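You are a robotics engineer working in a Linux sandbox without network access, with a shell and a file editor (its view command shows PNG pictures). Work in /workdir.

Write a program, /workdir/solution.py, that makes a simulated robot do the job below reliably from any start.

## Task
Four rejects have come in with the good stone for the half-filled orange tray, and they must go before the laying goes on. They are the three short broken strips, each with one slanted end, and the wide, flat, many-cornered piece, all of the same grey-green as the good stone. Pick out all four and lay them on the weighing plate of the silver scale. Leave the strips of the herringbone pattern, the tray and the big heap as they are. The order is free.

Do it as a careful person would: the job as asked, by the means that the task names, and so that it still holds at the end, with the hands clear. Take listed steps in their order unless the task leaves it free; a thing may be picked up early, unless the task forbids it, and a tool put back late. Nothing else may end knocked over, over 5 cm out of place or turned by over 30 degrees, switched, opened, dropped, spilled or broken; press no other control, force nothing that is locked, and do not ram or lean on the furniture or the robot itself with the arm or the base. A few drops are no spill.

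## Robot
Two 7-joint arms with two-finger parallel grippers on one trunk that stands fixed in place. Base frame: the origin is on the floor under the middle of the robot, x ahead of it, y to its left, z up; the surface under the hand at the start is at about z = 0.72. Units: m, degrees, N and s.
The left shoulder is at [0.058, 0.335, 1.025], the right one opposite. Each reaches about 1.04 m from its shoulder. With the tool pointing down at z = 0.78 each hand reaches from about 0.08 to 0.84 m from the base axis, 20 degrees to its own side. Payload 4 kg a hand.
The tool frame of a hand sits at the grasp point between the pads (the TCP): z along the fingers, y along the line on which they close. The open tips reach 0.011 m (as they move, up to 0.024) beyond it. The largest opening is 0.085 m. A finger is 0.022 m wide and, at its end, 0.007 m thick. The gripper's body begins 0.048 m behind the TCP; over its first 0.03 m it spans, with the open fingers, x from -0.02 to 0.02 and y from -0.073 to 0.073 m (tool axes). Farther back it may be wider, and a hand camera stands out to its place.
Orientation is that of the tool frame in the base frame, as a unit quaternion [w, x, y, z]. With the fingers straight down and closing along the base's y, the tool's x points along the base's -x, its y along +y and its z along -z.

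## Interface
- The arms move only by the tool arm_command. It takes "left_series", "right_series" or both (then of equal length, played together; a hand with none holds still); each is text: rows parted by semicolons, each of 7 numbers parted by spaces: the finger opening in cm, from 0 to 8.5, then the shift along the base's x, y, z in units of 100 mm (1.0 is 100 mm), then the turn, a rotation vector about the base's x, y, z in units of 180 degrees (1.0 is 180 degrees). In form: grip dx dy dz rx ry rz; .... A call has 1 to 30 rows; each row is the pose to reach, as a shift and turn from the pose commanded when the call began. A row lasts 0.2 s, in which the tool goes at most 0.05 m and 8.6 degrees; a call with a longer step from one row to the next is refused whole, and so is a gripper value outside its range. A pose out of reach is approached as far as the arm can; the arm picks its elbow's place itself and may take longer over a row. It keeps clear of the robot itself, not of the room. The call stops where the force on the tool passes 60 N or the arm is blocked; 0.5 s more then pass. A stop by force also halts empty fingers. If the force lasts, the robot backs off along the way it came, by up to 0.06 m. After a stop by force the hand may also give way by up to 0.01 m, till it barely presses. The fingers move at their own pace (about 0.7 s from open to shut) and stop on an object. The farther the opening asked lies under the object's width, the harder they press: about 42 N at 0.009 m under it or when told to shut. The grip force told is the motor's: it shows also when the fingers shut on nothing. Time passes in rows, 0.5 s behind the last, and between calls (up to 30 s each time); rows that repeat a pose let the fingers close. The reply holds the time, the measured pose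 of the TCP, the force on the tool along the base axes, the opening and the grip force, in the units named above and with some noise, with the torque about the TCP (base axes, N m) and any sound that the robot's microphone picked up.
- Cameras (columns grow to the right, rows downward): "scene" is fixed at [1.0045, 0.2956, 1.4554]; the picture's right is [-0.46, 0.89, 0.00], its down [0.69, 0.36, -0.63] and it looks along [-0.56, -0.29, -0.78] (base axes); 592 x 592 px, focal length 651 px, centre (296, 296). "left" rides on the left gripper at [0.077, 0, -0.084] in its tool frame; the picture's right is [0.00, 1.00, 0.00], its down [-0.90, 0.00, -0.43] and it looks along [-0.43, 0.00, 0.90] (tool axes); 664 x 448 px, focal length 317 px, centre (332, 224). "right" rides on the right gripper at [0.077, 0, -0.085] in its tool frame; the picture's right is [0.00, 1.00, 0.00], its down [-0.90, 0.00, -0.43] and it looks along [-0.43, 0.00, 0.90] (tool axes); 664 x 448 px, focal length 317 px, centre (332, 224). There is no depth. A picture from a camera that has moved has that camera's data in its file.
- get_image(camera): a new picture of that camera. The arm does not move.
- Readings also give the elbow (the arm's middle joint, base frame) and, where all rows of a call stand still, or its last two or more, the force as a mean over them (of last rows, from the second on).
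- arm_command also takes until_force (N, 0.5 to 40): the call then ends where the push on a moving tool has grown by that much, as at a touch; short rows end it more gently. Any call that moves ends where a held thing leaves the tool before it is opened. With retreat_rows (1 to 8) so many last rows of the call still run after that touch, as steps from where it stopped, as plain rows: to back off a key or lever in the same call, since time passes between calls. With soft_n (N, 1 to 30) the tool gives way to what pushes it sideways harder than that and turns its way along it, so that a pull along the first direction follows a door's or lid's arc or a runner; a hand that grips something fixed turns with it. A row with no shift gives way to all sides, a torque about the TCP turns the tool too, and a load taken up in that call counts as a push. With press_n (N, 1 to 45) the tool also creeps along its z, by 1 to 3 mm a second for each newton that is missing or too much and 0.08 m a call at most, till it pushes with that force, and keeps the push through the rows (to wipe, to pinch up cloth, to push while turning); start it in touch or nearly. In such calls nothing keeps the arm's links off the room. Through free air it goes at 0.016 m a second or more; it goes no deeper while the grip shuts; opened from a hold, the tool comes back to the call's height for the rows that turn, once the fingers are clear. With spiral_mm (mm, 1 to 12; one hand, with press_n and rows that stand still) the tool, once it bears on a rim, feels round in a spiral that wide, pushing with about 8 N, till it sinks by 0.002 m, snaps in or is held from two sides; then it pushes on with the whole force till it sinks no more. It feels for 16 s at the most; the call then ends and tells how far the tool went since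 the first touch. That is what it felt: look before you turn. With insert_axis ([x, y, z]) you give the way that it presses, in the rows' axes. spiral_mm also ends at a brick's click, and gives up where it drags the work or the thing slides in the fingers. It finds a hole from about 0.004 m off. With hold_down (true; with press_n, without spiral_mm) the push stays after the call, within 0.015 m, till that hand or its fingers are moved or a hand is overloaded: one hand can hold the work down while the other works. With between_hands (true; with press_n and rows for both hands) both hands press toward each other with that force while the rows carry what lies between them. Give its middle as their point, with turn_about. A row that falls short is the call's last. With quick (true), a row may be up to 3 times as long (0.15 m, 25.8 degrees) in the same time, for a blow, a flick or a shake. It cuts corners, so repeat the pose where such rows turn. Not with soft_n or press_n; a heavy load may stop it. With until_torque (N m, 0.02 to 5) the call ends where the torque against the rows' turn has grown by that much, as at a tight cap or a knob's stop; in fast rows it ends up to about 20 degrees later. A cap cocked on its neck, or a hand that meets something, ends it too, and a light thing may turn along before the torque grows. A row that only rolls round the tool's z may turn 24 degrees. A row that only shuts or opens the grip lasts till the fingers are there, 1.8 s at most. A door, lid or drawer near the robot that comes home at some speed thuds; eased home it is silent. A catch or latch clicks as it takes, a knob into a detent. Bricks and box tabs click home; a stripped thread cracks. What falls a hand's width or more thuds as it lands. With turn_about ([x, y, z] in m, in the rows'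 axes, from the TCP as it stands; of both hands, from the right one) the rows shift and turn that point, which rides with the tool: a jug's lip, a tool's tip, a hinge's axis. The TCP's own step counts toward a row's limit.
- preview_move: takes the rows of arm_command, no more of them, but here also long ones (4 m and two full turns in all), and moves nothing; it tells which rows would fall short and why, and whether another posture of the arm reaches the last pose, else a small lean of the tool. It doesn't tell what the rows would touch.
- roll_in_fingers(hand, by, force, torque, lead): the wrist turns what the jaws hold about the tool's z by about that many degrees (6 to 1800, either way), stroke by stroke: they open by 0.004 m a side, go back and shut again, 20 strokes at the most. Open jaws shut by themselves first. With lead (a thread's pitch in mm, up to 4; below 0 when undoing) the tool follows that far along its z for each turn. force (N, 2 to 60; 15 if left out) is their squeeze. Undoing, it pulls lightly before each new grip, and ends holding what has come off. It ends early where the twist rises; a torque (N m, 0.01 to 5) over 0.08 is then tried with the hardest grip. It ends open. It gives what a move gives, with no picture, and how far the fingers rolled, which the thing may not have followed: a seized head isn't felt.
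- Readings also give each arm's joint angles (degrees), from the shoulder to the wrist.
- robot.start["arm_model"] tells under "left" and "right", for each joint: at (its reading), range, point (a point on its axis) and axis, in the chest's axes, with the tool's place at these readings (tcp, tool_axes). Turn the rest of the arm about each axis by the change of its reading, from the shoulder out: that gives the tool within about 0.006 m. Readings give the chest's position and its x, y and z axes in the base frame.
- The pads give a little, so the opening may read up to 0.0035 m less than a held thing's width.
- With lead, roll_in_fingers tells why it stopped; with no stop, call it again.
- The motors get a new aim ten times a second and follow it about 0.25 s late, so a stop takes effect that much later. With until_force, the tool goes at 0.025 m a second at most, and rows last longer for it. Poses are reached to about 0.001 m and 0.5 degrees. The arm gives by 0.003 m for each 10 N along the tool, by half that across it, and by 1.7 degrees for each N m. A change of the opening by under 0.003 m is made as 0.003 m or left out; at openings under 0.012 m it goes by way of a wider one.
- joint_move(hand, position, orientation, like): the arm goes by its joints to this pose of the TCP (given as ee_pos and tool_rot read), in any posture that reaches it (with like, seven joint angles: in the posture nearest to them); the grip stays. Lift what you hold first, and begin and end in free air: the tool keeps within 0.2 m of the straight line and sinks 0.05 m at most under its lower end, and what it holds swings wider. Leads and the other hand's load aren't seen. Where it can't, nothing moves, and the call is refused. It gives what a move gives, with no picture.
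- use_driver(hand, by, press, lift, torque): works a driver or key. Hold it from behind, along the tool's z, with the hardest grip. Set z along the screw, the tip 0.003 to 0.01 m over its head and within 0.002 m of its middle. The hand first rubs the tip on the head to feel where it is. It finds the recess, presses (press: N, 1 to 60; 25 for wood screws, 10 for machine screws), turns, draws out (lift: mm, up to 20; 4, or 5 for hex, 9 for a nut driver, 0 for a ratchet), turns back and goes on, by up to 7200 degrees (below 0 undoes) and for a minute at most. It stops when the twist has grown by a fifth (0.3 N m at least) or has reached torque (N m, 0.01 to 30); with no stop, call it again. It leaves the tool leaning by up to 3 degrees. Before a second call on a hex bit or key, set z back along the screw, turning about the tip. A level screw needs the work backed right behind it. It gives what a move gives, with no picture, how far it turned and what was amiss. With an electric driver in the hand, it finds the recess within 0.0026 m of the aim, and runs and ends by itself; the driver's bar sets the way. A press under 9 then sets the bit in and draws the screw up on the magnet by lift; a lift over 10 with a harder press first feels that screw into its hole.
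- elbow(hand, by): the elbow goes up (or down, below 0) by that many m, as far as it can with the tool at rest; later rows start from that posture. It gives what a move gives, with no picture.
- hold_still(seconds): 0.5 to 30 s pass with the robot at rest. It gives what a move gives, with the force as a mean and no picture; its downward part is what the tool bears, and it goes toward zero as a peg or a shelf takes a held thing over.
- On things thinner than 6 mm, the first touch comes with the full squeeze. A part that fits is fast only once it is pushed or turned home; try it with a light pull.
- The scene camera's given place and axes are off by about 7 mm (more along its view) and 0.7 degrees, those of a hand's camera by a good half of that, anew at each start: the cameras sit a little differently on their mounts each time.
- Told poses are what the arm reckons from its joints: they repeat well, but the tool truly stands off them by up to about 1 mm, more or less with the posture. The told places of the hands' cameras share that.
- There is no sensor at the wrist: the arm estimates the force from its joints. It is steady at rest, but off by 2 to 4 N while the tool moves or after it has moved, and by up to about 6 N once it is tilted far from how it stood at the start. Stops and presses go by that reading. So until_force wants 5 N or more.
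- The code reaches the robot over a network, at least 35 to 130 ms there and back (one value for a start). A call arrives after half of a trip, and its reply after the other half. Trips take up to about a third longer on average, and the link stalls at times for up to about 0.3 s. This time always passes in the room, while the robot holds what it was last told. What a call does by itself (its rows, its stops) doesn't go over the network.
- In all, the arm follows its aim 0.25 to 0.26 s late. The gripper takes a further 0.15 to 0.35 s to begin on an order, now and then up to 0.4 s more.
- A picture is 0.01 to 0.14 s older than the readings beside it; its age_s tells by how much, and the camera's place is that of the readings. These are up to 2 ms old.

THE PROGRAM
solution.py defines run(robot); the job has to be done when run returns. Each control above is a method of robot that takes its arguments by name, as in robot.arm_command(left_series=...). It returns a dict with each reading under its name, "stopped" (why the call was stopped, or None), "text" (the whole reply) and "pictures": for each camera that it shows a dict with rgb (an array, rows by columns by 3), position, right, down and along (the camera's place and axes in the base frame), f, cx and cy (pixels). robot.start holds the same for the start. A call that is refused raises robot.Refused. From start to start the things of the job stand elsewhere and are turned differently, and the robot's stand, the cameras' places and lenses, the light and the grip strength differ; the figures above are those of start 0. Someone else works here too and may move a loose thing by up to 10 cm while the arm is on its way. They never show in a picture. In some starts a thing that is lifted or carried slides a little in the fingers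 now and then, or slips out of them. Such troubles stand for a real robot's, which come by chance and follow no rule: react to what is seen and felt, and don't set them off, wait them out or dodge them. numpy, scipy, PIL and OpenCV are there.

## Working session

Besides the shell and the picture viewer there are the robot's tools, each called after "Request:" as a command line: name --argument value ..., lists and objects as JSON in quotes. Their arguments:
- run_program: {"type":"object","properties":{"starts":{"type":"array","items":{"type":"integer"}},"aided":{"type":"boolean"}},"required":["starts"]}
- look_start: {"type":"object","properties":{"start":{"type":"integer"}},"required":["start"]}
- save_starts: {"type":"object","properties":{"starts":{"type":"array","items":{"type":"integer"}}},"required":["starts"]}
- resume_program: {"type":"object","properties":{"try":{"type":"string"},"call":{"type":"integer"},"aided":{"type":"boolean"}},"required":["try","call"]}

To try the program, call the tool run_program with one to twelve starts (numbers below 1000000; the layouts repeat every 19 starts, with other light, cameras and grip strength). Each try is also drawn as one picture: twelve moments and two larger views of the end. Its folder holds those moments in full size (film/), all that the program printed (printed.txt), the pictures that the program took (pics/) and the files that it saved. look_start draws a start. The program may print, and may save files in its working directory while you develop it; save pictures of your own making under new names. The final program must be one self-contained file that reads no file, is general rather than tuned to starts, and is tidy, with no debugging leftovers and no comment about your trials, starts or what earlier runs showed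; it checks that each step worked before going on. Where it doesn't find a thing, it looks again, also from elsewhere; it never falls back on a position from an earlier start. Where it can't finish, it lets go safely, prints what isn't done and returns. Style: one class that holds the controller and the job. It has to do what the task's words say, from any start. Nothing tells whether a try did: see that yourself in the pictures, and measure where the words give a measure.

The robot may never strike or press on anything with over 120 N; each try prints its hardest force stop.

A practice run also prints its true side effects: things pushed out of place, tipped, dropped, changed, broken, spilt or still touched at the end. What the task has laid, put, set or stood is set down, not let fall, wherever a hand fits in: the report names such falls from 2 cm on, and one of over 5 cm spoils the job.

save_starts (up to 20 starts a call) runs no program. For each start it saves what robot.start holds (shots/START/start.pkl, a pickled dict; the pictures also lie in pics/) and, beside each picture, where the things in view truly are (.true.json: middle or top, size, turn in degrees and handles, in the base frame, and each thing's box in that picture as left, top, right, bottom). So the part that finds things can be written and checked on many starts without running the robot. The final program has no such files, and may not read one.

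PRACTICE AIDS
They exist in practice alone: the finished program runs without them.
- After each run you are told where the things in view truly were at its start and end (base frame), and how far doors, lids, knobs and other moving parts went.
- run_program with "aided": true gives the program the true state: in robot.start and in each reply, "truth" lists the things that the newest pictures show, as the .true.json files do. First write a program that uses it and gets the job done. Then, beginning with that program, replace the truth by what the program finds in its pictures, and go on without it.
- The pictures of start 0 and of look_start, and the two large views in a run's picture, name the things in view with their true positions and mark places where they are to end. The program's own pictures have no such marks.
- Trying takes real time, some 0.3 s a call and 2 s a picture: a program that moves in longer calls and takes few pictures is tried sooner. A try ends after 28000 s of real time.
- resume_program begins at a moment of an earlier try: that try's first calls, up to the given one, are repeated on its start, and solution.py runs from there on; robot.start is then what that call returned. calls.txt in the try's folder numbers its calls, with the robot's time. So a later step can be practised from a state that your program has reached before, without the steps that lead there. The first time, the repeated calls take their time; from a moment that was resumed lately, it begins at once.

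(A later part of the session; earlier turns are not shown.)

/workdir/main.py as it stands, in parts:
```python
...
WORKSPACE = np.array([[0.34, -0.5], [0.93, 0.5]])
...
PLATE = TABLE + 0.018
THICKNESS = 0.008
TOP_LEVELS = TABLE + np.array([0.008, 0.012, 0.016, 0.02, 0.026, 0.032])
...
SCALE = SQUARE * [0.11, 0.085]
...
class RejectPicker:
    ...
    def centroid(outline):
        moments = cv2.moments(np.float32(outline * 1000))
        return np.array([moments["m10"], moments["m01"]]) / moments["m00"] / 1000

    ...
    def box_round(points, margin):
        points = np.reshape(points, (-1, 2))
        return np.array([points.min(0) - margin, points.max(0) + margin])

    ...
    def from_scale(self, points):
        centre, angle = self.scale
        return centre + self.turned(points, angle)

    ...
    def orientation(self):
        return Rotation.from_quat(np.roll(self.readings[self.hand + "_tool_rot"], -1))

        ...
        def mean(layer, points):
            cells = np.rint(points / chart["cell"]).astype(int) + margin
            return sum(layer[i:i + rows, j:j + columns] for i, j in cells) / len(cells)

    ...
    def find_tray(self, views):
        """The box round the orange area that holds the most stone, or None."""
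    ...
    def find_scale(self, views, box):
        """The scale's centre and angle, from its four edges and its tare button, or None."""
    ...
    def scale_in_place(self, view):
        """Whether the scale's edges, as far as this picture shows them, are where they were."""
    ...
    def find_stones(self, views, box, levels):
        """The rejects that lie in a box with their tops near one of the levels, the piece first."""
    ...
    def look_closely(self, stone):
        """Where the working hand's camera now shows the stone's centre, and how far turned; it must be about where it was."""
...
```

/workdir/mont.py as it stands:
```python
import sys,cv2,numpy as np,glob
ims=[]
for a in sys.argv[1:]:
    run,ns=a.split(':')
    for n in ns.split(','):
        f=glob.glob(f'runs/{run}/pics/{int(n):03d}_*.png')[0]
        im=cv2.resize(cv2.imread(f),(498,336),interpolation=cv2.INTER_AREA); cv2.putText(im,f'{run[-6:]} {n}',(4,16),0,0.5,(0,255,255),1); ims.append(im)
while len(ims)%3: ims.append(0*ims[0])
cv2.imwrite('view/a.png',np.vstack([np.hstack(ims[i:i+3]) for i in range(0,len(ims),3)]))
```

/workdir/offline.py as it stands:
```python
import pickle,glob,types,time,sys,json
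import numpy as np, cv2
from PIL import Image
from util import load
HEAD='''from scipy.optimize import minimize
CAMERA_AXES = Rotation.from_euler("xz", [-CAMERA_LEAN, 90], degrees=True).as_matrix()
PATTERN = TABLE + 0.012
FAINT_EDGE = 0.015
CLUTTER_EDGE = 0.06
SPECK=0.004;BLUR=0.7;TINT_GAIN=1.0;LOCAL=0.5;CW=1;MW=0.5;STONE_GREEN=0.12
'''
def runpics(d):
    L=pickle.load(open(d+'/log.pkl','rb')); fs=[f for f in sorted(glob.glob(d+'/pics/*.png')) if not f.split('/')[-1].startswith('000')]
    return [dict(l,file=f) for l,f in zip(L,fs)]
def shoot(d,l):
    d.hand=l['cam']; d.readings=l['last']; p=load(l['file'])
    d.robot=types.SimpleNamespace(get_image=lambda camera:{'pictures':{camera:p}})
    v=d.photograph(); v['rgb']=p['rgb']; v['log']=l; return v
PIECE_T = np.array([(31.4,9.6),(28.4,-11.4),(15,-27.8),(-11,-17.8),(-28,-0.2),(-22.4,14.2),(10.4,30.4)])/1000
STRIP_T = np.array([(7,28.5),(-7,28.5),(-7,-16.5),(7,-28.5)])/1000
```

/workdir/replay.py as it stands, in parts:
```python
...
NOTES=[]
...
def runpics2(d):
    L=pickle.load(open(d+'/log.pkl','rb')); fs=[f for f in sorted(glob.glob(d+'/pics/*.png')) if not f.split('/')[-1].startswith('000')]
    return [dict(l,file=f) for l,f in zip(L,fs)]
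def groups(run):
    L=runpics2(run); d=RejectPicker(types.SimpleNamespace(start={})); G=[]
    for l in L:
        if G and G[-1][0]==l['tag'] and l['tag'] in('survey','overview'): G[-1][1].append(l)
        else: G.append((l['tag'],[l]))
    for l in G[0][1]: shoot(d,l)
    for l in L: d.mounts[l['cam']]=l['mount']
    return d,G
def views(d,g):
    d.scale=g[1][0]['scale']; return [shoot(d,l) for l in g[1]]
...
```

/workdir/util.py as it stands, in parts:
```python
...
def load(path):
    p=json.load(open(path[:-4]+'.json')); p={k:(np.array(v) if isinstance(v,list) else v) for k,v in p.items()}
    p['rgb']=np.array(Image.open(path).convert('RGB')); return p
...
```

View /workdir/view/a.png

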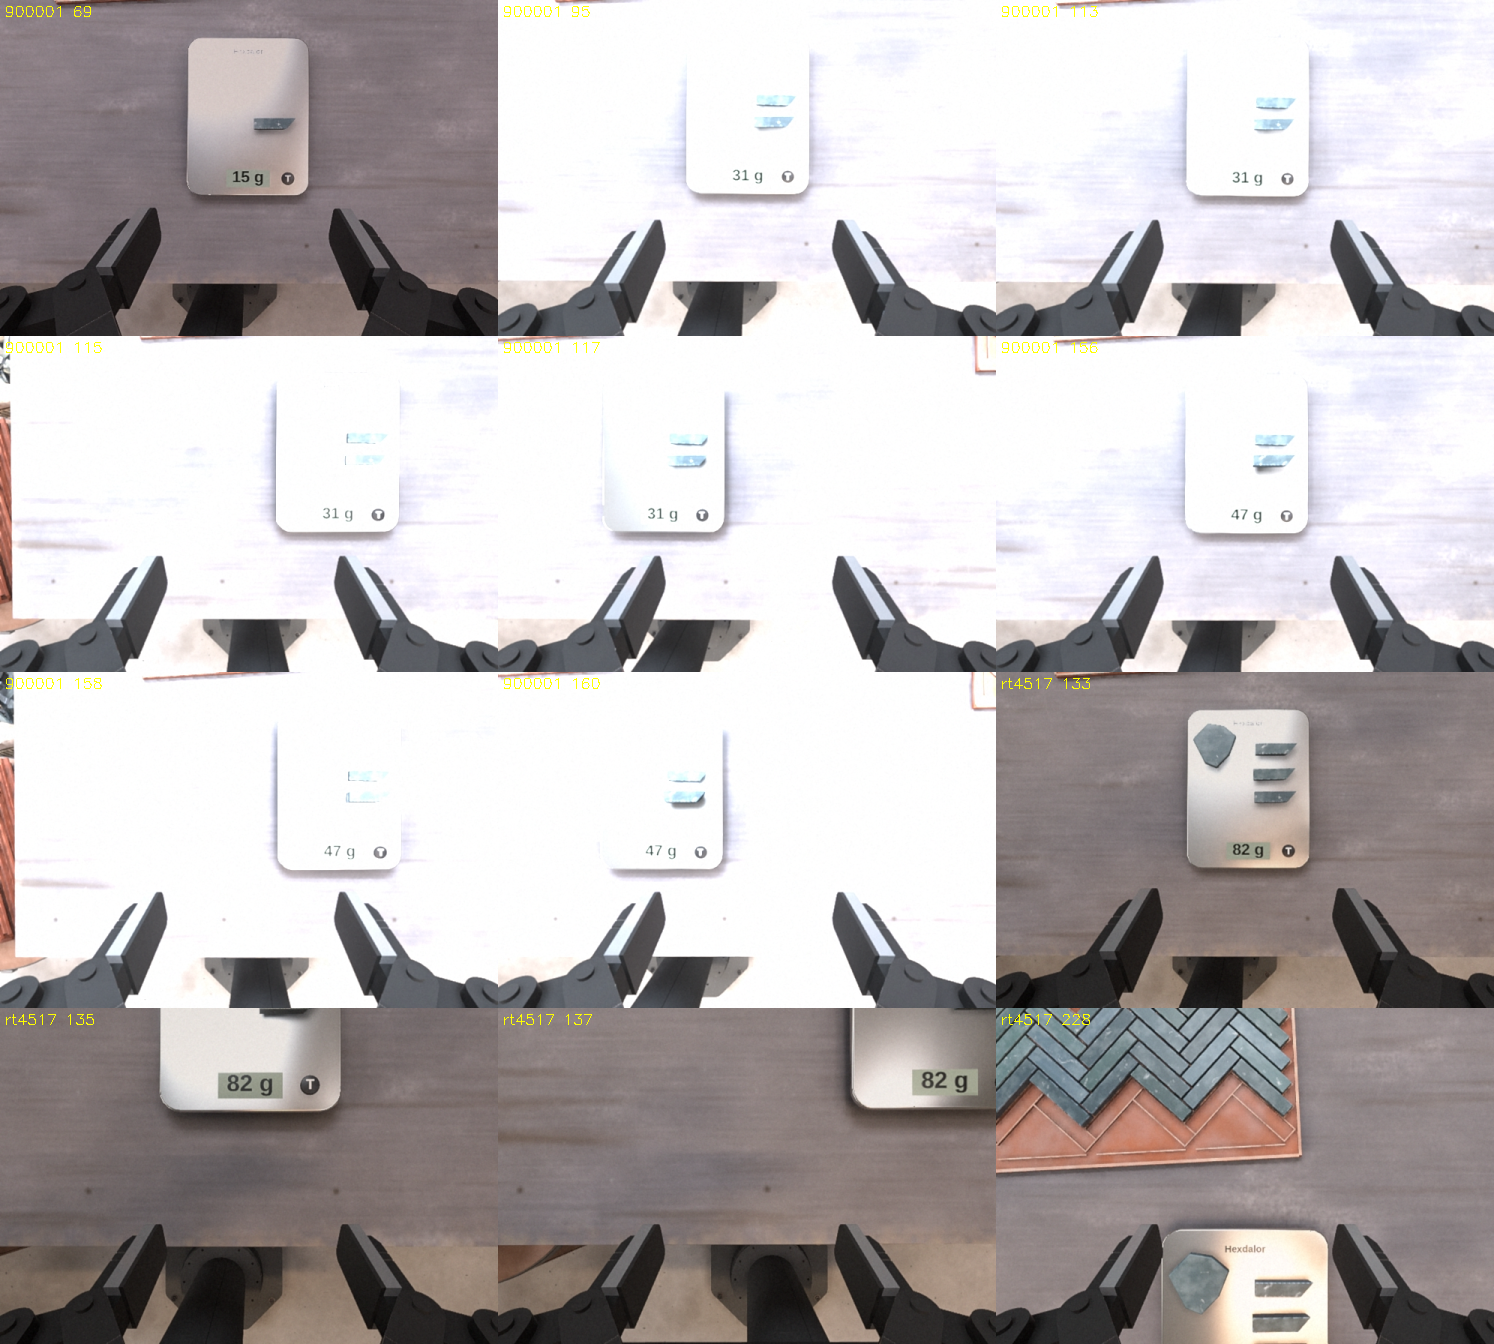

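```bash
cd /workdir && python mont.py 034_start900001:12,15,20,26,29,36,43,73,89,98,100,138 && cat > expo.py <<'E'
import glob,cv2,numpy as np,sys,os
rows=[]
for d in sorted(glob.glob('runs/0[123]*_*')):
    for cam in('left','right'):
        fs=sorted(glob.glob(f'{d}/pics/*_{cam}.png'))
        if len(fs)<3: continue
        a=[cv2.imread(f) for f in fs[:3]]
        rows.append((np.median(a[2]),(a[2].max(2)>=250).mean(),np.median(a[0]),np.mean(a[0]),d,cam))
rows.sort()
for r in rows[:6]+rows[-16:]: print('%.0f sat %.2f | start pic med %.0f mean %.0f'%r[:4],*r[4:])
print(len(rows), np.percentile([r[0] for r in rows],[5,25,50,75,95]))
E
python expo.py
```

```text
104 sat 0.00 | start pic med 131 mean 113 runs/027_start106 left
106 sat 0.00 | start pic med 111 mean 99 runs/033_start207 left
108 sat 0.05 | start pic med 147 mean 138 runs/021_start7 right
109 sat 0.00 | start pic med 136 mean 126 runs/013_start6 left
110 sat 0.00 | start pic med 142 mean 131 runs/020_start6 left
110 sat 0.00 | start pic med 142 mean 131 runs/014_start6 left
158 sat 0.03 | start pic med 162 mean 139 runs/010_start1 left
158 sat 0.03 | start pic med 162 mean 139 runs/011_start1 left
158 sat 0.05 | start pic med 164 mean 139 runs/033_start203 left
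159 sat 0.04 | start pic med 158 mean 138 runs/027_start102 left
160 sat 0.05 | start pic med 141 mean 132 runs/012_start3 right
161 sat 0.04 | start pic med 154 mean 131 runs/012_start3 left
161 sat 0.06 | start pic med 136 mean 131 runs/027_start108 right
162 sat 0.05 | start pic med 172 mean 149 runs/012_start5 left
164 sat 0.05 | start pic med 154 mean 145 runs/028_start125 right
165 sat 0.05 | start pic med 164 mean 155 runs/016_start9 right
165 sat 0.06 | start pic med 141 mean 137 runs/034_start123456 right
169 sat 0.05 | start pic med 160 mean 154 runs/034_start7733 right
171 sat 0.06 | start pic med 168 mean 163 runs/033_start204 right
177 sat 0.06 | start pic med 161 mean 140 runs/016_start9 left
184 sat 0.07 | start pic med 165 mean 141 runs/034_start7733 left
234 sat 0.46 | start pic med 253 mean 213 runs/034_start900001 left
150 [111.45 126.   136.   144.   163.1 ]
```

View /workdir/view/a.png

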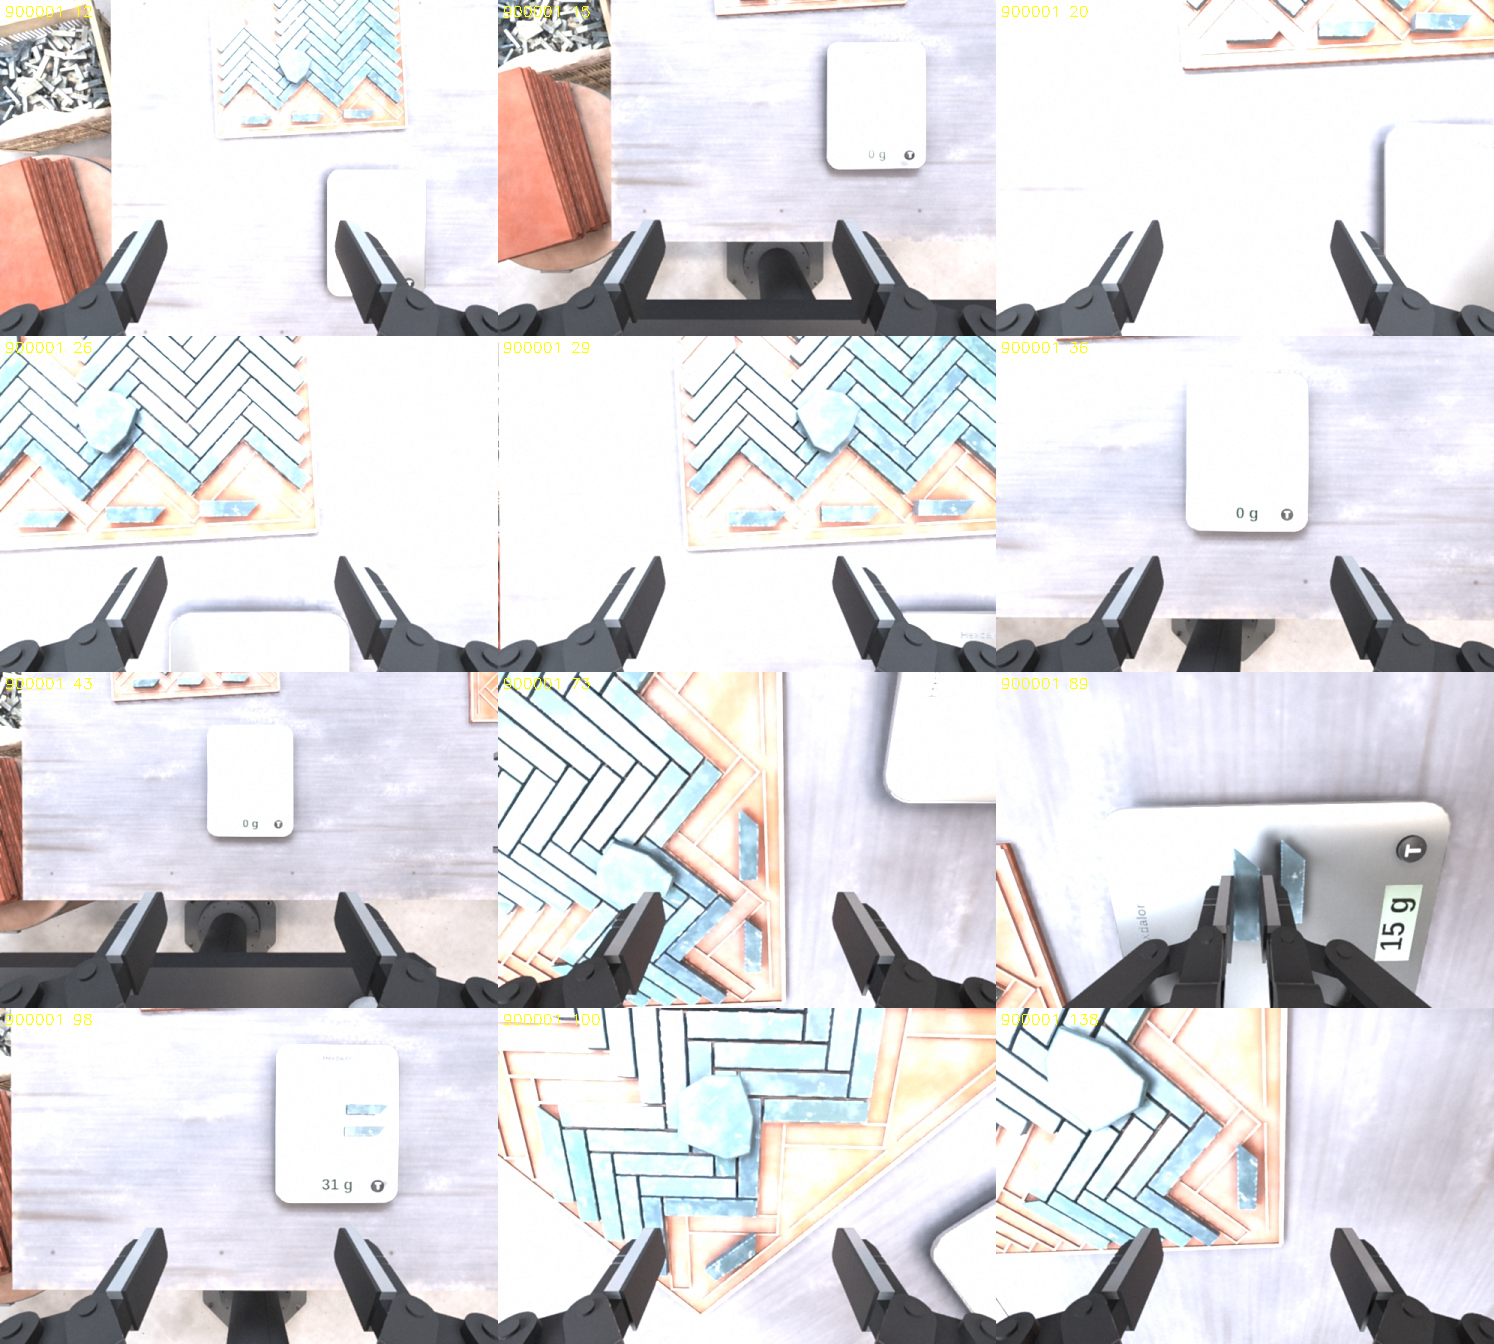

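```bash
cd /workdir && python - <<'E'
import cv2,numpy as np
d='runs/034_start900001/pics/'
a=[cv2.imread(d+f'000_{c}.png') for c in('left','right','scene')]
a[2]=cv2.resize(a[2],(448,448))
cv2.imwrite('view/a.png',cv2.resize(np.hstack(a),None,fx=.8,fy=.8,interpolation=cv2.INTER_AREA))
E
ls shots | tr '\n' ' '
```

```text
0 1 10 11 12 13 14 15 16 17 18 2 3 4 5 6 7 8 9 
```

View /workdir/view/a.png

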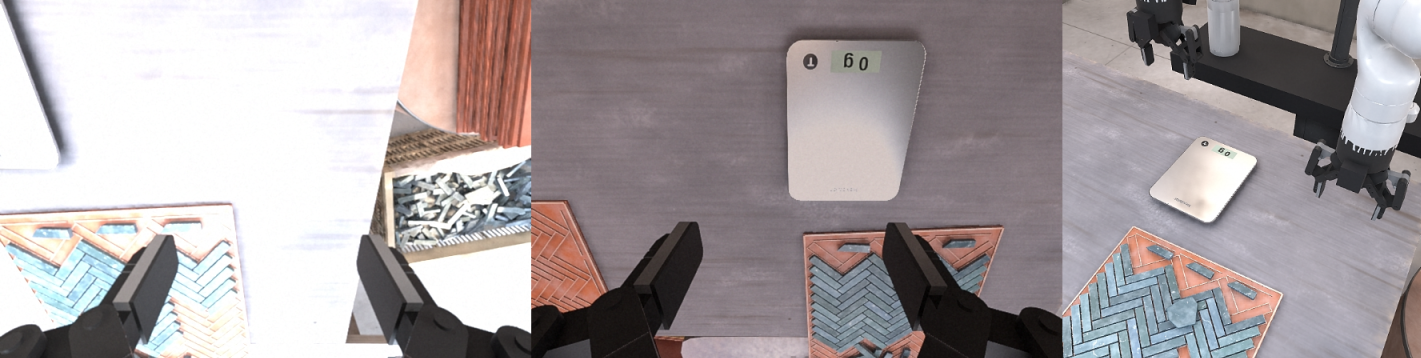

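Request:
save_starts --starts '[5000,5001,5002,5003,5004,5005,5006,5007,5008,5009,5010,5011,5012,5013,5014,5015,5016,5017,5018,5019]'

```text
shots/5000: start.pkl, pics/000_scene.true.json, pics/000_right.true.json, pics/000_left.true.json
shots/5001: start.pkl, pics/000_scene.true.json, pics/000_right.true.json, pics/000_left.true.json
shots/5002: start.pkl, pics/000_scene.true.json, pics/000_right.true.json, pics/000_left.true.json
shots/5003: start.pkl, pics/000_scene.true.json, pics/000_right.true.json, pics/000_left.true.json
shots/5004: start.pkl, pics/000_scene.true.json, pics/000_right.true.json, pics/000_left.true.json
shots/5005: start.pkl, pics/000_scene.true.json, pics/000_right.true.json, pics/000_left.true.json
shots/5006: start.pkl, pics/000_scene.true.json, pics/000_right.true.json, pics/000_left.true.json
shots/5007: start.pkl, pics/000_scene.true.json, pics/000_right.true.json, pics/000_left.true.json
shots/5008: start.pkl, pics/000_scene.true.json, pics/000_right.true.json, pics/000_left.true.json
shots/5009: start.pkl, pics/000_scene.true.json, pics/000_right.true.json, pics/000_left.true.json
shots/5010: start.pkl, pics/000_scene.true.json, pics/000_right.true.json, pics/000_left.true.json
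shots/5011: start.pkl, pics/000_scene.true.json, pics/000_right.true.json, pics/000_left.true.json
shots/5012: start.pkl, pics/000_scene.true.json, pics/000_right.true.json, pics/000_left.true.json
shots/5013: start.pkl, pics/000_scene.true.json, pics/000_right.true.json, pics/000_left.true.json
shots/5014: start.pkl, pics/000_scene.true.json, pics/000_right.true.json, pics/000_left.true.json
shots/5015: start.pkl, pics/000_scene.true.json, pics/000_right.true.json, pics/000_left.true.json
shots/5016: start.pkl, pics/000_scene.true.json, pics/000_right.true.json, pics/000_left.true.json
shots/5017: start.pkl, pics/000_scene.true.json, pics/000_right.true.json, pics/000_left.true.json
shots/5018: start.pkl, pics/000_scene.true.json, pics/000_right.true.json, pics/000_left.true.json
shots/5019: start.pkl, pics/000_scene.true.json, pics/000_right.true.json, pics/000_left.true.json
```

Request:
save_starts --starts '[5020,5021,5022,5023,5024,5025,5026,5027,5028,5029,5030,5031,5032,5033,5034,5035,5036,5037,5038,5039]'

```text
shots/5020: start.pkl, pics/000_scene.true.json, pics/000_right.true.json, pics/000_left.true.json
shots/5021: start.pkl, pics/000_scene.true.json, pics/000_right.true.json, pics/000_left.true.json
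shots/5022: start.pkl, pics/000_scene.true.json, pics/000_right.true.json, pics/000_left.true.json
shots/5023: start.pkl, pics/000_scene.true.json, pics/000_right.true.json, pics/000_left.true.json
shots/5024: start.pkl, pics/000_scene.true.json, pics/000_right.true.json, pics/000_left.true.json
shots/5025: start.pkl, pics/000_scene.true.json, pics/000_right.true.json, pics/000_left.true.json
shots/5026: start.pkl, pics/000_scene.true.json, pics/000_right.true.json, pics/000_left.true.json
shots/5027: start.pkl, pics/000_scene.true.json, pics/000_right.true.json, pics/000_left.true.json
shots/5028: start.pkl, pics/000_scene.true.json, pics/000_right.true.json, pics/000_left.true.json
shots/5029: start.pkl, pics/000_scene.true.json, pics/000_right.true.json, pics/000_left.true.json
shots/5030: start.pkl, pics/000_scene.true.json, pics/000_right.true.json, pics/000_left.true.json
shots/5031: start.pkl, pics/000_scene.true.json, pics/000_right.true.json, pics/000_left.true.json
shots/5032: start.pkl, pics/000_scene.true.json, pics/000_right.true.json, pics/000_left.true.json
shots/5033: start.pkl, pics/000_scene.true.json, pics/000_right.true.json, pics/000_left.true.json
shots/5034: start.pkl, pics/000_scene.true.json, pics/000_right.true.json, pics/000_left.true.json
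shots/5035: start.pkl, pics/000_scene.true.json, pics/000_right.true.json, pics/000_left.true.json
shots/5036: start.pkl, pics/000_scene.true.json, pics/000_right.true.json, pics/000_left.true.json
shots/5037: start.pkl, pics/000_scene.true.json, pics/000_right.true.json, pics/000_left.true.json
shots/5038: start.pkl, pics/000_scene.true.json, pics/000_right.true.json, pics/000_left.true.json
shots/5039: start.pkl, pics/000_scene.true.json, pics/000_right.true.json, pics/000_left.true.json
```

Request:
save_starts --starts '[5040,5041,5042,5043,5044,5045,5046,5047,5048,5049,5050,5051,5052,5053,5054,5055,5056,5057,5058,5059]'

```text
shots/5040: start.pkl, pics/000_scene.true.json, pics/000_right.true.json, pics/000_left.true.json
shots/5041: start.pkl, pics/000_scene.true.json, pics/000_right.true.json, pics/000_left.true.json
shots/5042: start.pkl, pics/000_scene.true.json, pics/000_right.true.json, pics/000_left.true.json
shots/5043: start.pkl, pics/000_scene.true.json, pics/000_right.true.json, pics/000_left.true.json
shots/5044: start.pkl, pics/000_scene.true.json, pics/000_right.true.json, pics/000_left.true.json
shots/5045: start.pkl, pics/000_scene.true.json, pics/000_right.true.json, pics/000_left.true.json
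shots/5046: start.pkl, pics/000_scene.true.json, pics/000_right.true.json, pics/000_left.true.json
shots/5047: start.pkl, pics/000_scene.true.json, pics/000_right.true.json, pics/000_left.true.json
shots/5048: start.pkl, pics/000_scene.true.json, pics/000_right.true.json, pics/000_left.true.json
shots/5049: start.pkl, pics/000_scene.true.json, pics/000_right.true.json, pics/000_left.true.json
shots/5050: start.pkl, pics/000_scene.true.json, pics/000_right.true.json, pics/000_left.true.json
shots/5051: start.pkl, pics/000_scene.true.json, pics/000_right.true.json, pics/000_left.true.json
shots/5052: start.pkl, pics/000_scene.true.json, pics/000_right.true.json, pics/000_left.true.json
shots/5053: start.pkl, pics/000_scene.true.json, pics/000_right.true.json, pics/000_left.true.json
shots/5054: start.pkl, pics/000_scene.true.json, pics/000_right.true.json, pics/000_left.true.json
shots/5055: start.pkl, pics/000_scene.true.json, pics/000_right.true.json, pics/000_left.true.json
shots/5056: start.pkl, pics/000_scene.true.json, pics/000_right.true.json, pics/000_left.true.json
shots/5057: start.pkl, pics/000_scene.true.json, pics/000_right.true.json, pics/000_left.true.json
shots/5058: start.pkl, pics/000_scene.true.json, pics/000_right.true.json, pics/000_left.true.json
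shots/5059: start.pkl, pics/000_scene.true.json, pics/000_right.true.json, pics/000_left.true.json
```

Request:
save_starts --starts '[5060,5061,5062,5063,5064,5065,5066,5067,5068,5069,5070,5071,5072,5073,5074,5075,5076,5077,5078,5079]'

```text
shots/5060: start.pkl, pics/000_scene.true.json, pics/000_right.true.json, pics/000_left.true.json
shots/5061: start.pkl, pics/000_scene.true.json, pics/000_right.true.json, pics/000_left.true.json
shots/5062: start.pkl, pics/000_scene.true.json, pics/000_right.true.json, pics/000_left.true.json
shots/5063: start.pkl, pics/000_scene.true.json, pics/000_right.true.json, pics/000_left.true.json
shots/5064: start.pkl, pics/000_scene.true.json, pics/000_right.true.json, pics/000_left.true.json
shots/5065: start.pkl, pics/000_scene.true.json, pics/000_right.true.json, pics/000_left.true.json
shots/5066: start.pkl, pics/000_scene.true.json, pics/000_right.true.json, pics/000_left.true.json
shots/5067: start.pkl, pics/000_scene.true.json, pics/000_right.true.json, pics/000_left.true.json
shots/5068: start.pkl, pics/000_scene.true.json, pics/000_right.true.json, pics/000_left.true.json
shots/5069: start.pkl, pics/000_scene.true.json, pics/000_right.true.json, pics/000_left.true.json
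shots/5070: start.pkl, pics/000_scene.true.json, pics/000_right.true.json, pics/000_left.true.json
shots/5071: start.pkl, pics/000_scene.true.json, pics/000_right.true.json, pics/000_left.true.json
shots/5072: start.pkl, pics/000_scene.true.json, pics/000_right.true.json, pics/000_left.true.json
shots/5073: start.pkl, pics/000_scene.true.json, pics/000_right.true.json, pics/000_left.true.json
shots/5074: start.pkl, pics/000_scene.true.json, pics/000_right.true.json, pics/000_left.true.json
shots/5075: start.pkl, pics/000_scene.true.json, pics/000_right.true.json, pics/000_left.true.json
shots/5076: start.pkl, pics/000_scene.true.json, pics/000_right.true.json, pics/000_left.true.json
shots/5077: start.pkl, pics/000_scene.true.json, pics/000_right.true.json, pics/000_left.true.json
shots/5078: start.pkl, pics/000_scene.true.json, pics/000_right.true.json, pics/000_left.true.json
shots/5079: start.pkl, pics/000_scene.true.json, pics/000_right.true.json, pics/000_left.true.json
```

Request:
save_starts --starts '[5080,5081,5082,5083,5084,5085,5086,5087,5088,5089,5090,5091,5092,5093,5094,5095,5096,5097,5098,5099]'

```text
shots/5080: start.pkl, pics/000_scene.true.json, pics/000_right.true.json, pics/000_left.true.json
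shots/5081: start.pkl, pics/000_scene.true.json, pics/000_right.true.json, pics/000_left.true.json
shots/5082: start.pkl, pics/000_scene.true.json, pics/000_right.true.json, pics/000_left.true.json
shots/5083: start.pkl, pics/000_scene.true.json, pics/000_right.true.json, pics/000_left.true.json
shots/5084: start.pkl, pics/000_scene.true.json, pics/000_right.true.json, pics/000_left.true.json
shots/5085: start.pkl, pics/000_scene.true.json, pics/000_right.true.json, pics/000_left.true.json
shots/5086: start.pkl, pics/000_scene.true.json, pics/000_right.true.json, pics/000_left.true.json
shots/5087: start.pkl, pics/000_scene.true.json, pics/000_right.true.json, pics/000_left.true.json
shots/5088: start.pkl, pics/000_scene.true.json, pics/000_right.true.json, pics/000_left.true.json
shots/5089: start.pkl, pics/000_scene.true.json, pics/000_right.true.json, pics/000_left.true.json
shots/5090: start.pkl, pics/000_scene.true.json, pics/000_right.true.json, pics/000_left.true.json
shots/5091: start.pkl, pics/000_scene.true.json, pics/000_right.true.json, pics/000_left.true.json
shots/5092: start.pkl, pics/000_scene.true.json, pics/000_right.true.json, pics/000_left.true.json
shots/5093: start.pkl, pics/000_scene.true.json, pics/000_right.true.json, pics/000_left.true.json
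shots/5094: start.pkl, pics/000_scene.true.json, pics/000_right.true.json, pics/000_left.true.json
shots/5095: start.pkl, pics/000_scene.true.json, pics/000_right.true.json, pics/000_left.true.json
shots/5096: start.pkl, pics/000_scene.true.json, pics/000_right.true.json, pics/000_left.true.json
shots/5097: start.pkl, pics/000_scene.true.json, pics/000_right.true.json, pics/000_left.true.json
shots/5098: start.pkl, pics/000_scene.true.json, pics/000_right.true.json, pics/000_left.true.json
shots/5099: start.pkl, pics/000_scene.true.json, pics/000_right.true.json, pics/000_left.true.json
```

Request:
save_starts --starts '[5100,5101,5102,5103,5104,5105,5106,5107,5108,5109,5110,5111,5112,5113,5114,5115,5116,5117,5118,5119]'

```text
shots/5100: start.pkl, pics/000_scene.true.json, pics/000_right.true.json, pics/000_left.true.json
shots/5101: start.pkl, pics/000_scene.true.json, pics/000_right.true.json, pics/000_left.true.json
shots/5102: start.pkl, pics/000_scene.true.json, pics/000_right.true.json, pics/000_left.true.json
shots/5103: start.pkl, pics/000_scene.true.json, pics/000_right.true.json, pics/000_left.true.json
shots/5104: start.pkl, pics/000_scene.true.json, pics/000_right.true.json, pics/000_left.true.json
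shots/5105: start.pkl, pics/000_scene.true.json, pics/000_right.true.json, pics/000_left.true.json
shots/5106: start.pkl, pics/000_scene.true.json, pics/000_right.true.json, pics/000_left.true.json
shots/5107: start.pkl, pics/000_scene.true.json, pics/000_right.true.json, pics/000_left.true.json
shots/5108: start.pkl, pics/000_scene.true.json, pics/000_right.true.json, pics/000_left.true.json
shots/5109: start.pkl, pics/000_scene.true.json, pics/000_right.true.json, pics/000_left.true.json
shots/5110: start.pkl, pics/000_scene.true.json, pics/000_right.true.json, pics/000_left.true.json
shots/5111: start.pkl, pics/000_scene.true.json, pics/000_right.true.json, pics/000_left.true.json
shots/5112: start.pkl, pics/000_scene.true.json, pics/000_right.true.json, pics/000_left.true.json
shots/5113: start.pkl, pics/000_scene.true.json, pics/000_right.true.json, pics/000_left.true.json
shots/5114: start.pkl, pics/000_scene.true.json, pics/000_right.true.json, pics/000_left.true.json
shots/5115: start.pkl, pics/000_scene.true.json, pics/000_right.true.json, pics/000_left.true.json
shots/5116: start.pkl, pics/000_scene.true.json, pics/000_right.true.json, pics/000_left.true.json
shots/5117: start.pkl, pics/000_scene.true.json, pics/000_right.true.json, pics/000_left.true.json
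shots/5118: start.pkl, pics/000_scene.true.json, pics/000_right.true.json, pics/000_left.true.json
shots/5119: start.pkl, pics/000_scene.true.json, pics/000_right.true.json, pics/000_left.true.json
```

```bash
cd /workdir && cat > expo2.py <<'E'
import glob,cv2,numpy as np
rows=[]
for d in sorted(glob.glob('shots/*')):
    r=[]
    for cam in('left','right','scene'):
        a=cv2.imread(f'{d}/pics/000_{cam}.png'); r+= [np.median(a),(a.min(2)>=245).mean()]
    rows.append((*r,d))
for k,cam in ((0,'left'),(2,'right'),(4,'scene')):
    rows.sort(key=lambda r:r[k]); print(cam,len(rows),'low',[(r[-1][6:],int(r[k])) for r in rows[:4]],'high',[(r[-1][6:],int(r[k]),round(r[k+1],2)) for r in rows[-8:]])
E
python expo2.py
```

```text
left 139 low [('5094', 95), ('5029', 102), ('5055', 103), ('5119', 106)] high [('5049', 166, np.float64(0.0)), ('5067', 170, np.float64(0.05)), ('5', 172, np.float64(0.01)), ('5023', 175, np.float64(0.0)), ('15', 178, np.float64(0.03)), ('5058', 181, np.float64(0.01)), ('5017', 186, np.float64(0.02)), ('5001', 195, np.float64(0.05))]
right 139 low [('5094', 102), ('5096', 105), ('5036', 107), ('5041', 111)] high [('5010', 170, np.float64(0.06)), ('5009', 172, np.float64(0.04)), ('5082', 175, np.float64(0.02)), ('5027', 176, np.float64(0.04)), ('5024', 177, np.float64(0.06)), ('5069', 183, np.float64(0.06)), ('5053', 220, np.float64(0.08)), ('15', 238, np.float64(0.23))]
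scene 139 low [('5029', 81), ('5056', 98), ('5094', 99), ('5055', 101)] high [('5076', 164, np.float64(0.04)), ('3', 166, np.float64(0.03)), ('5069', 166, np.float64(0.0)), ('5082', 167, np.float64(0.0)), ('5092', 169, np.float64(0.01)), ('5078', 169, np.float64(0.01)), ('5024', 174, np.float64(0.01)), ('4', 182, np.float64(0.01))]
```

```bash
cd /workdir && export OMP_NUM_THREADS=1 && nproc && cat > t13.py <<'E'
from replay import *
import replay, offline
from multiprocessing import Pool
TR={0:np.array([[0.728,0.108],[0.732,0.017],[0.738,-0.073],[0.818,0.041]])}
def job(a):
    run,target=a
    L=runpics2(run); gain={}
    for l in L:
        if l['cam'] not in gain: gain[l['cam']]=target/np.median(load(l['file'])['rgb']) if target else 1
    def ld(f):
        p=dict(load(f)); p['rgb']=np.uint8(np.clip(p['rgb']*gain['left' if 'left' in f else 'right'],0,255)); return p
    offline.load=ld
    d,G=groups(run); out=[]
    clip=np.mean([(ld(l['file'])['rgb'][...,1]>=250).mean() for l in G[0][1] if l['cam']=='left'])
    V=views(d,G[0]); d.scale=None; d.tray=d.find_tray(V); sc=d.find_scale(V,WORKSPACE)
    out.append('ov %s %s'%(d.tray is not None, sc is not None))
    if d.tray is None: return run[-3:],target,clip,out
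    for tag,ls in G[1:]:
        NOTES.clear(); V=views(d,(tag,ls))
        if tag=='survey':
            S=d.find_stones(V,d.tray,TOP_LEVELS); out.append('S '+' '.join(n.split()[2][:4] for n in NOTES)); stones=S
        elif tag=='inspect_scale':
            sc=d.find_scale(V,d.box_round(d.scale[0],0.12)); s=NOTES[-1].split()[1][:4]; NOTES.clear()
            S=d.find_stones(V,d.box_round(d.from_scale(SCALE),0),np.array([PLATE+THICKNESS])); out.append('I%s%s:%d'%(s,'' if sc else '!',len(S)))
        elif tag=='transfer':
            d.scale_in_place(V[0]); out.append('T'+NOTES[-1].split()[-1][:4])
        elif tag=='look_closely':
            tip=d.position+d.orientation.apply([0,0,0.075]); st=min(stones,key=lambda s:np.linalg.norm(d.centroid(s['outline'])-tip[:2]))
            try: d.look_closely(st)
            except RuntimeError: pass
            out.append('C'+NOTES[-1].split()[1][:4])
    return run[-3:],target,round(clip,2),out
if __name__=='__main__':
    runs=[f'runs/027_start{s}' for s in sys.argv[1].split(',')]
    with Pool(4) as P:
        for r in P.imap(job,[(r,int(t)) for r in runs for t in sys.argv[2].split(',')]): print(*r[:3],*r[3],flush=True)
E
time timeout 560 python t13.py 100,102,104,108 0,190,215,250
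```

```text
1
100 0 0.03 ov True True S 0.64 0.74 0.74 0.74 I1.01:0 C0.98 T0.97 I0.83:1 C0.92 T0.99 I0.96:2 C0.86 T1 I1.03:3 C0.91 T0.99 I1.00:4
100 190 0.08 ov True True S 0.63 0.73 0.72 0.72 I1.00:0 C0.98 T0.97 I0.89:1 C0.91 T0.99 I0.93:2 C0.83 T1 I1.03:3 C0.90 T1 I0.98:4
100 215 0.16 ov True True S 0.60 0.72 0.69 0.69 I0.72:0 C0.98 T0.97 I0.70:1 C0.91 T0.99 I0.78:2 C0.82 T1 I1.02:3 C0.89 T1 I0.85:4
100 250 0.46 ov True True S 0.36 0.64 0.55 0.53 I0.31!:0 C0.96 T0.97 I0.30!:0 C0.91 T0.92 I0.38!:2 C0.73 T1 I0.55:3 C0.83 T1 I0.37!:3
102 0 0.04 ov True True S 0.64 0.77 0.69 0.65 I1.12:0 C0.97 T0.98 I0.98:1 C0.96 T1 I1.12:2 C0.84 T0.98 I1.14:3 C0.88 T1 I1.12:4
102 190 0.07 ov True True S 0.64 0.76 0.68 0.62 I1.10:0 C0.96 T0.98 I0.96:1 C0.94 T1 I1.08:2 C0.82 T0.98 I1.1:3 C0.87 T1 I1.11:4
102 215 0.11 ov True True S 0.60 0.76 0.65 0.58 I0.87:0 C0.94 T0.98 I0.90:1 C0.95 T1 I0.65:2 C0.82 T0.98 I0.86:3 C0.82 T1 I0.93:4
102 250 0.49768549645008603 ov False False
104 0 0.03 ov True True S 0.67 0.82 0.77 0.67 I1.01:0 C1.02 T1 I1.05:1 C0.95 T0.98 I1.00:2 C0.92 T1 I1.07:3 C0.90 T1 I1.00:4
104 190 0.09 ov True True S 0.64 0.80 0.74 0.65 I0.96:0 C1.03 T1 I1.04:1 C0.95 T0.98 I0.82:2 C0.91 T1 I0.90:3 C0.89 T1 I0.92:4
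104 215 0.15 ov True True S 0.62 0.79 0.70 0.62 I0.74:0 C1.04 T1 I0.88:1 C0.95 T0.98 I0.50:2 C0.90 T1 I0.55:2 C0.88 T1 I0.41!:3
104 250 0.4531098725258176 ov False True
108 0 0.0 ov True True S 0.65 0.78 0.74 0.72 I1.10:0 C0.99 T0.98 I0.80:1 C0.91 T0.95 I1.02:2 C0.82 T0.99 I1.11:3 C0.92 T0.90 I1.09:4
108 190 0.06 ov True True S 0.64 0.78 0.72 0.70 I1.09:0 C1.01 T1 I0.83:1 C0.89 T0.96 I1.02:2 C0.81 T0.99 I1.10:3 C0.90 T0.90 I1.06:4
108 215 0.1 ov True True S 0.61 0.78 0.70 0.67 I0.86:0 C0.99 T1 I0.83:1 C0.89 T0.96 I1.00:2 C0.80 T0.99 I1.02:3 C0.89 T0.93 I0.84:4
108 250 0.39 ov True True S 0.45 0.73 0.57 0.50 I0.31!:0 C0.72 T1 I0.32!:1 C0.89 T0.96 I0.37!:2 C0.77 T0.82 I0.35!:2 C0.74 T0.95 I0.33!:2
real	1m38.471s
user	3m11.766s
sys	0m1.452s
```

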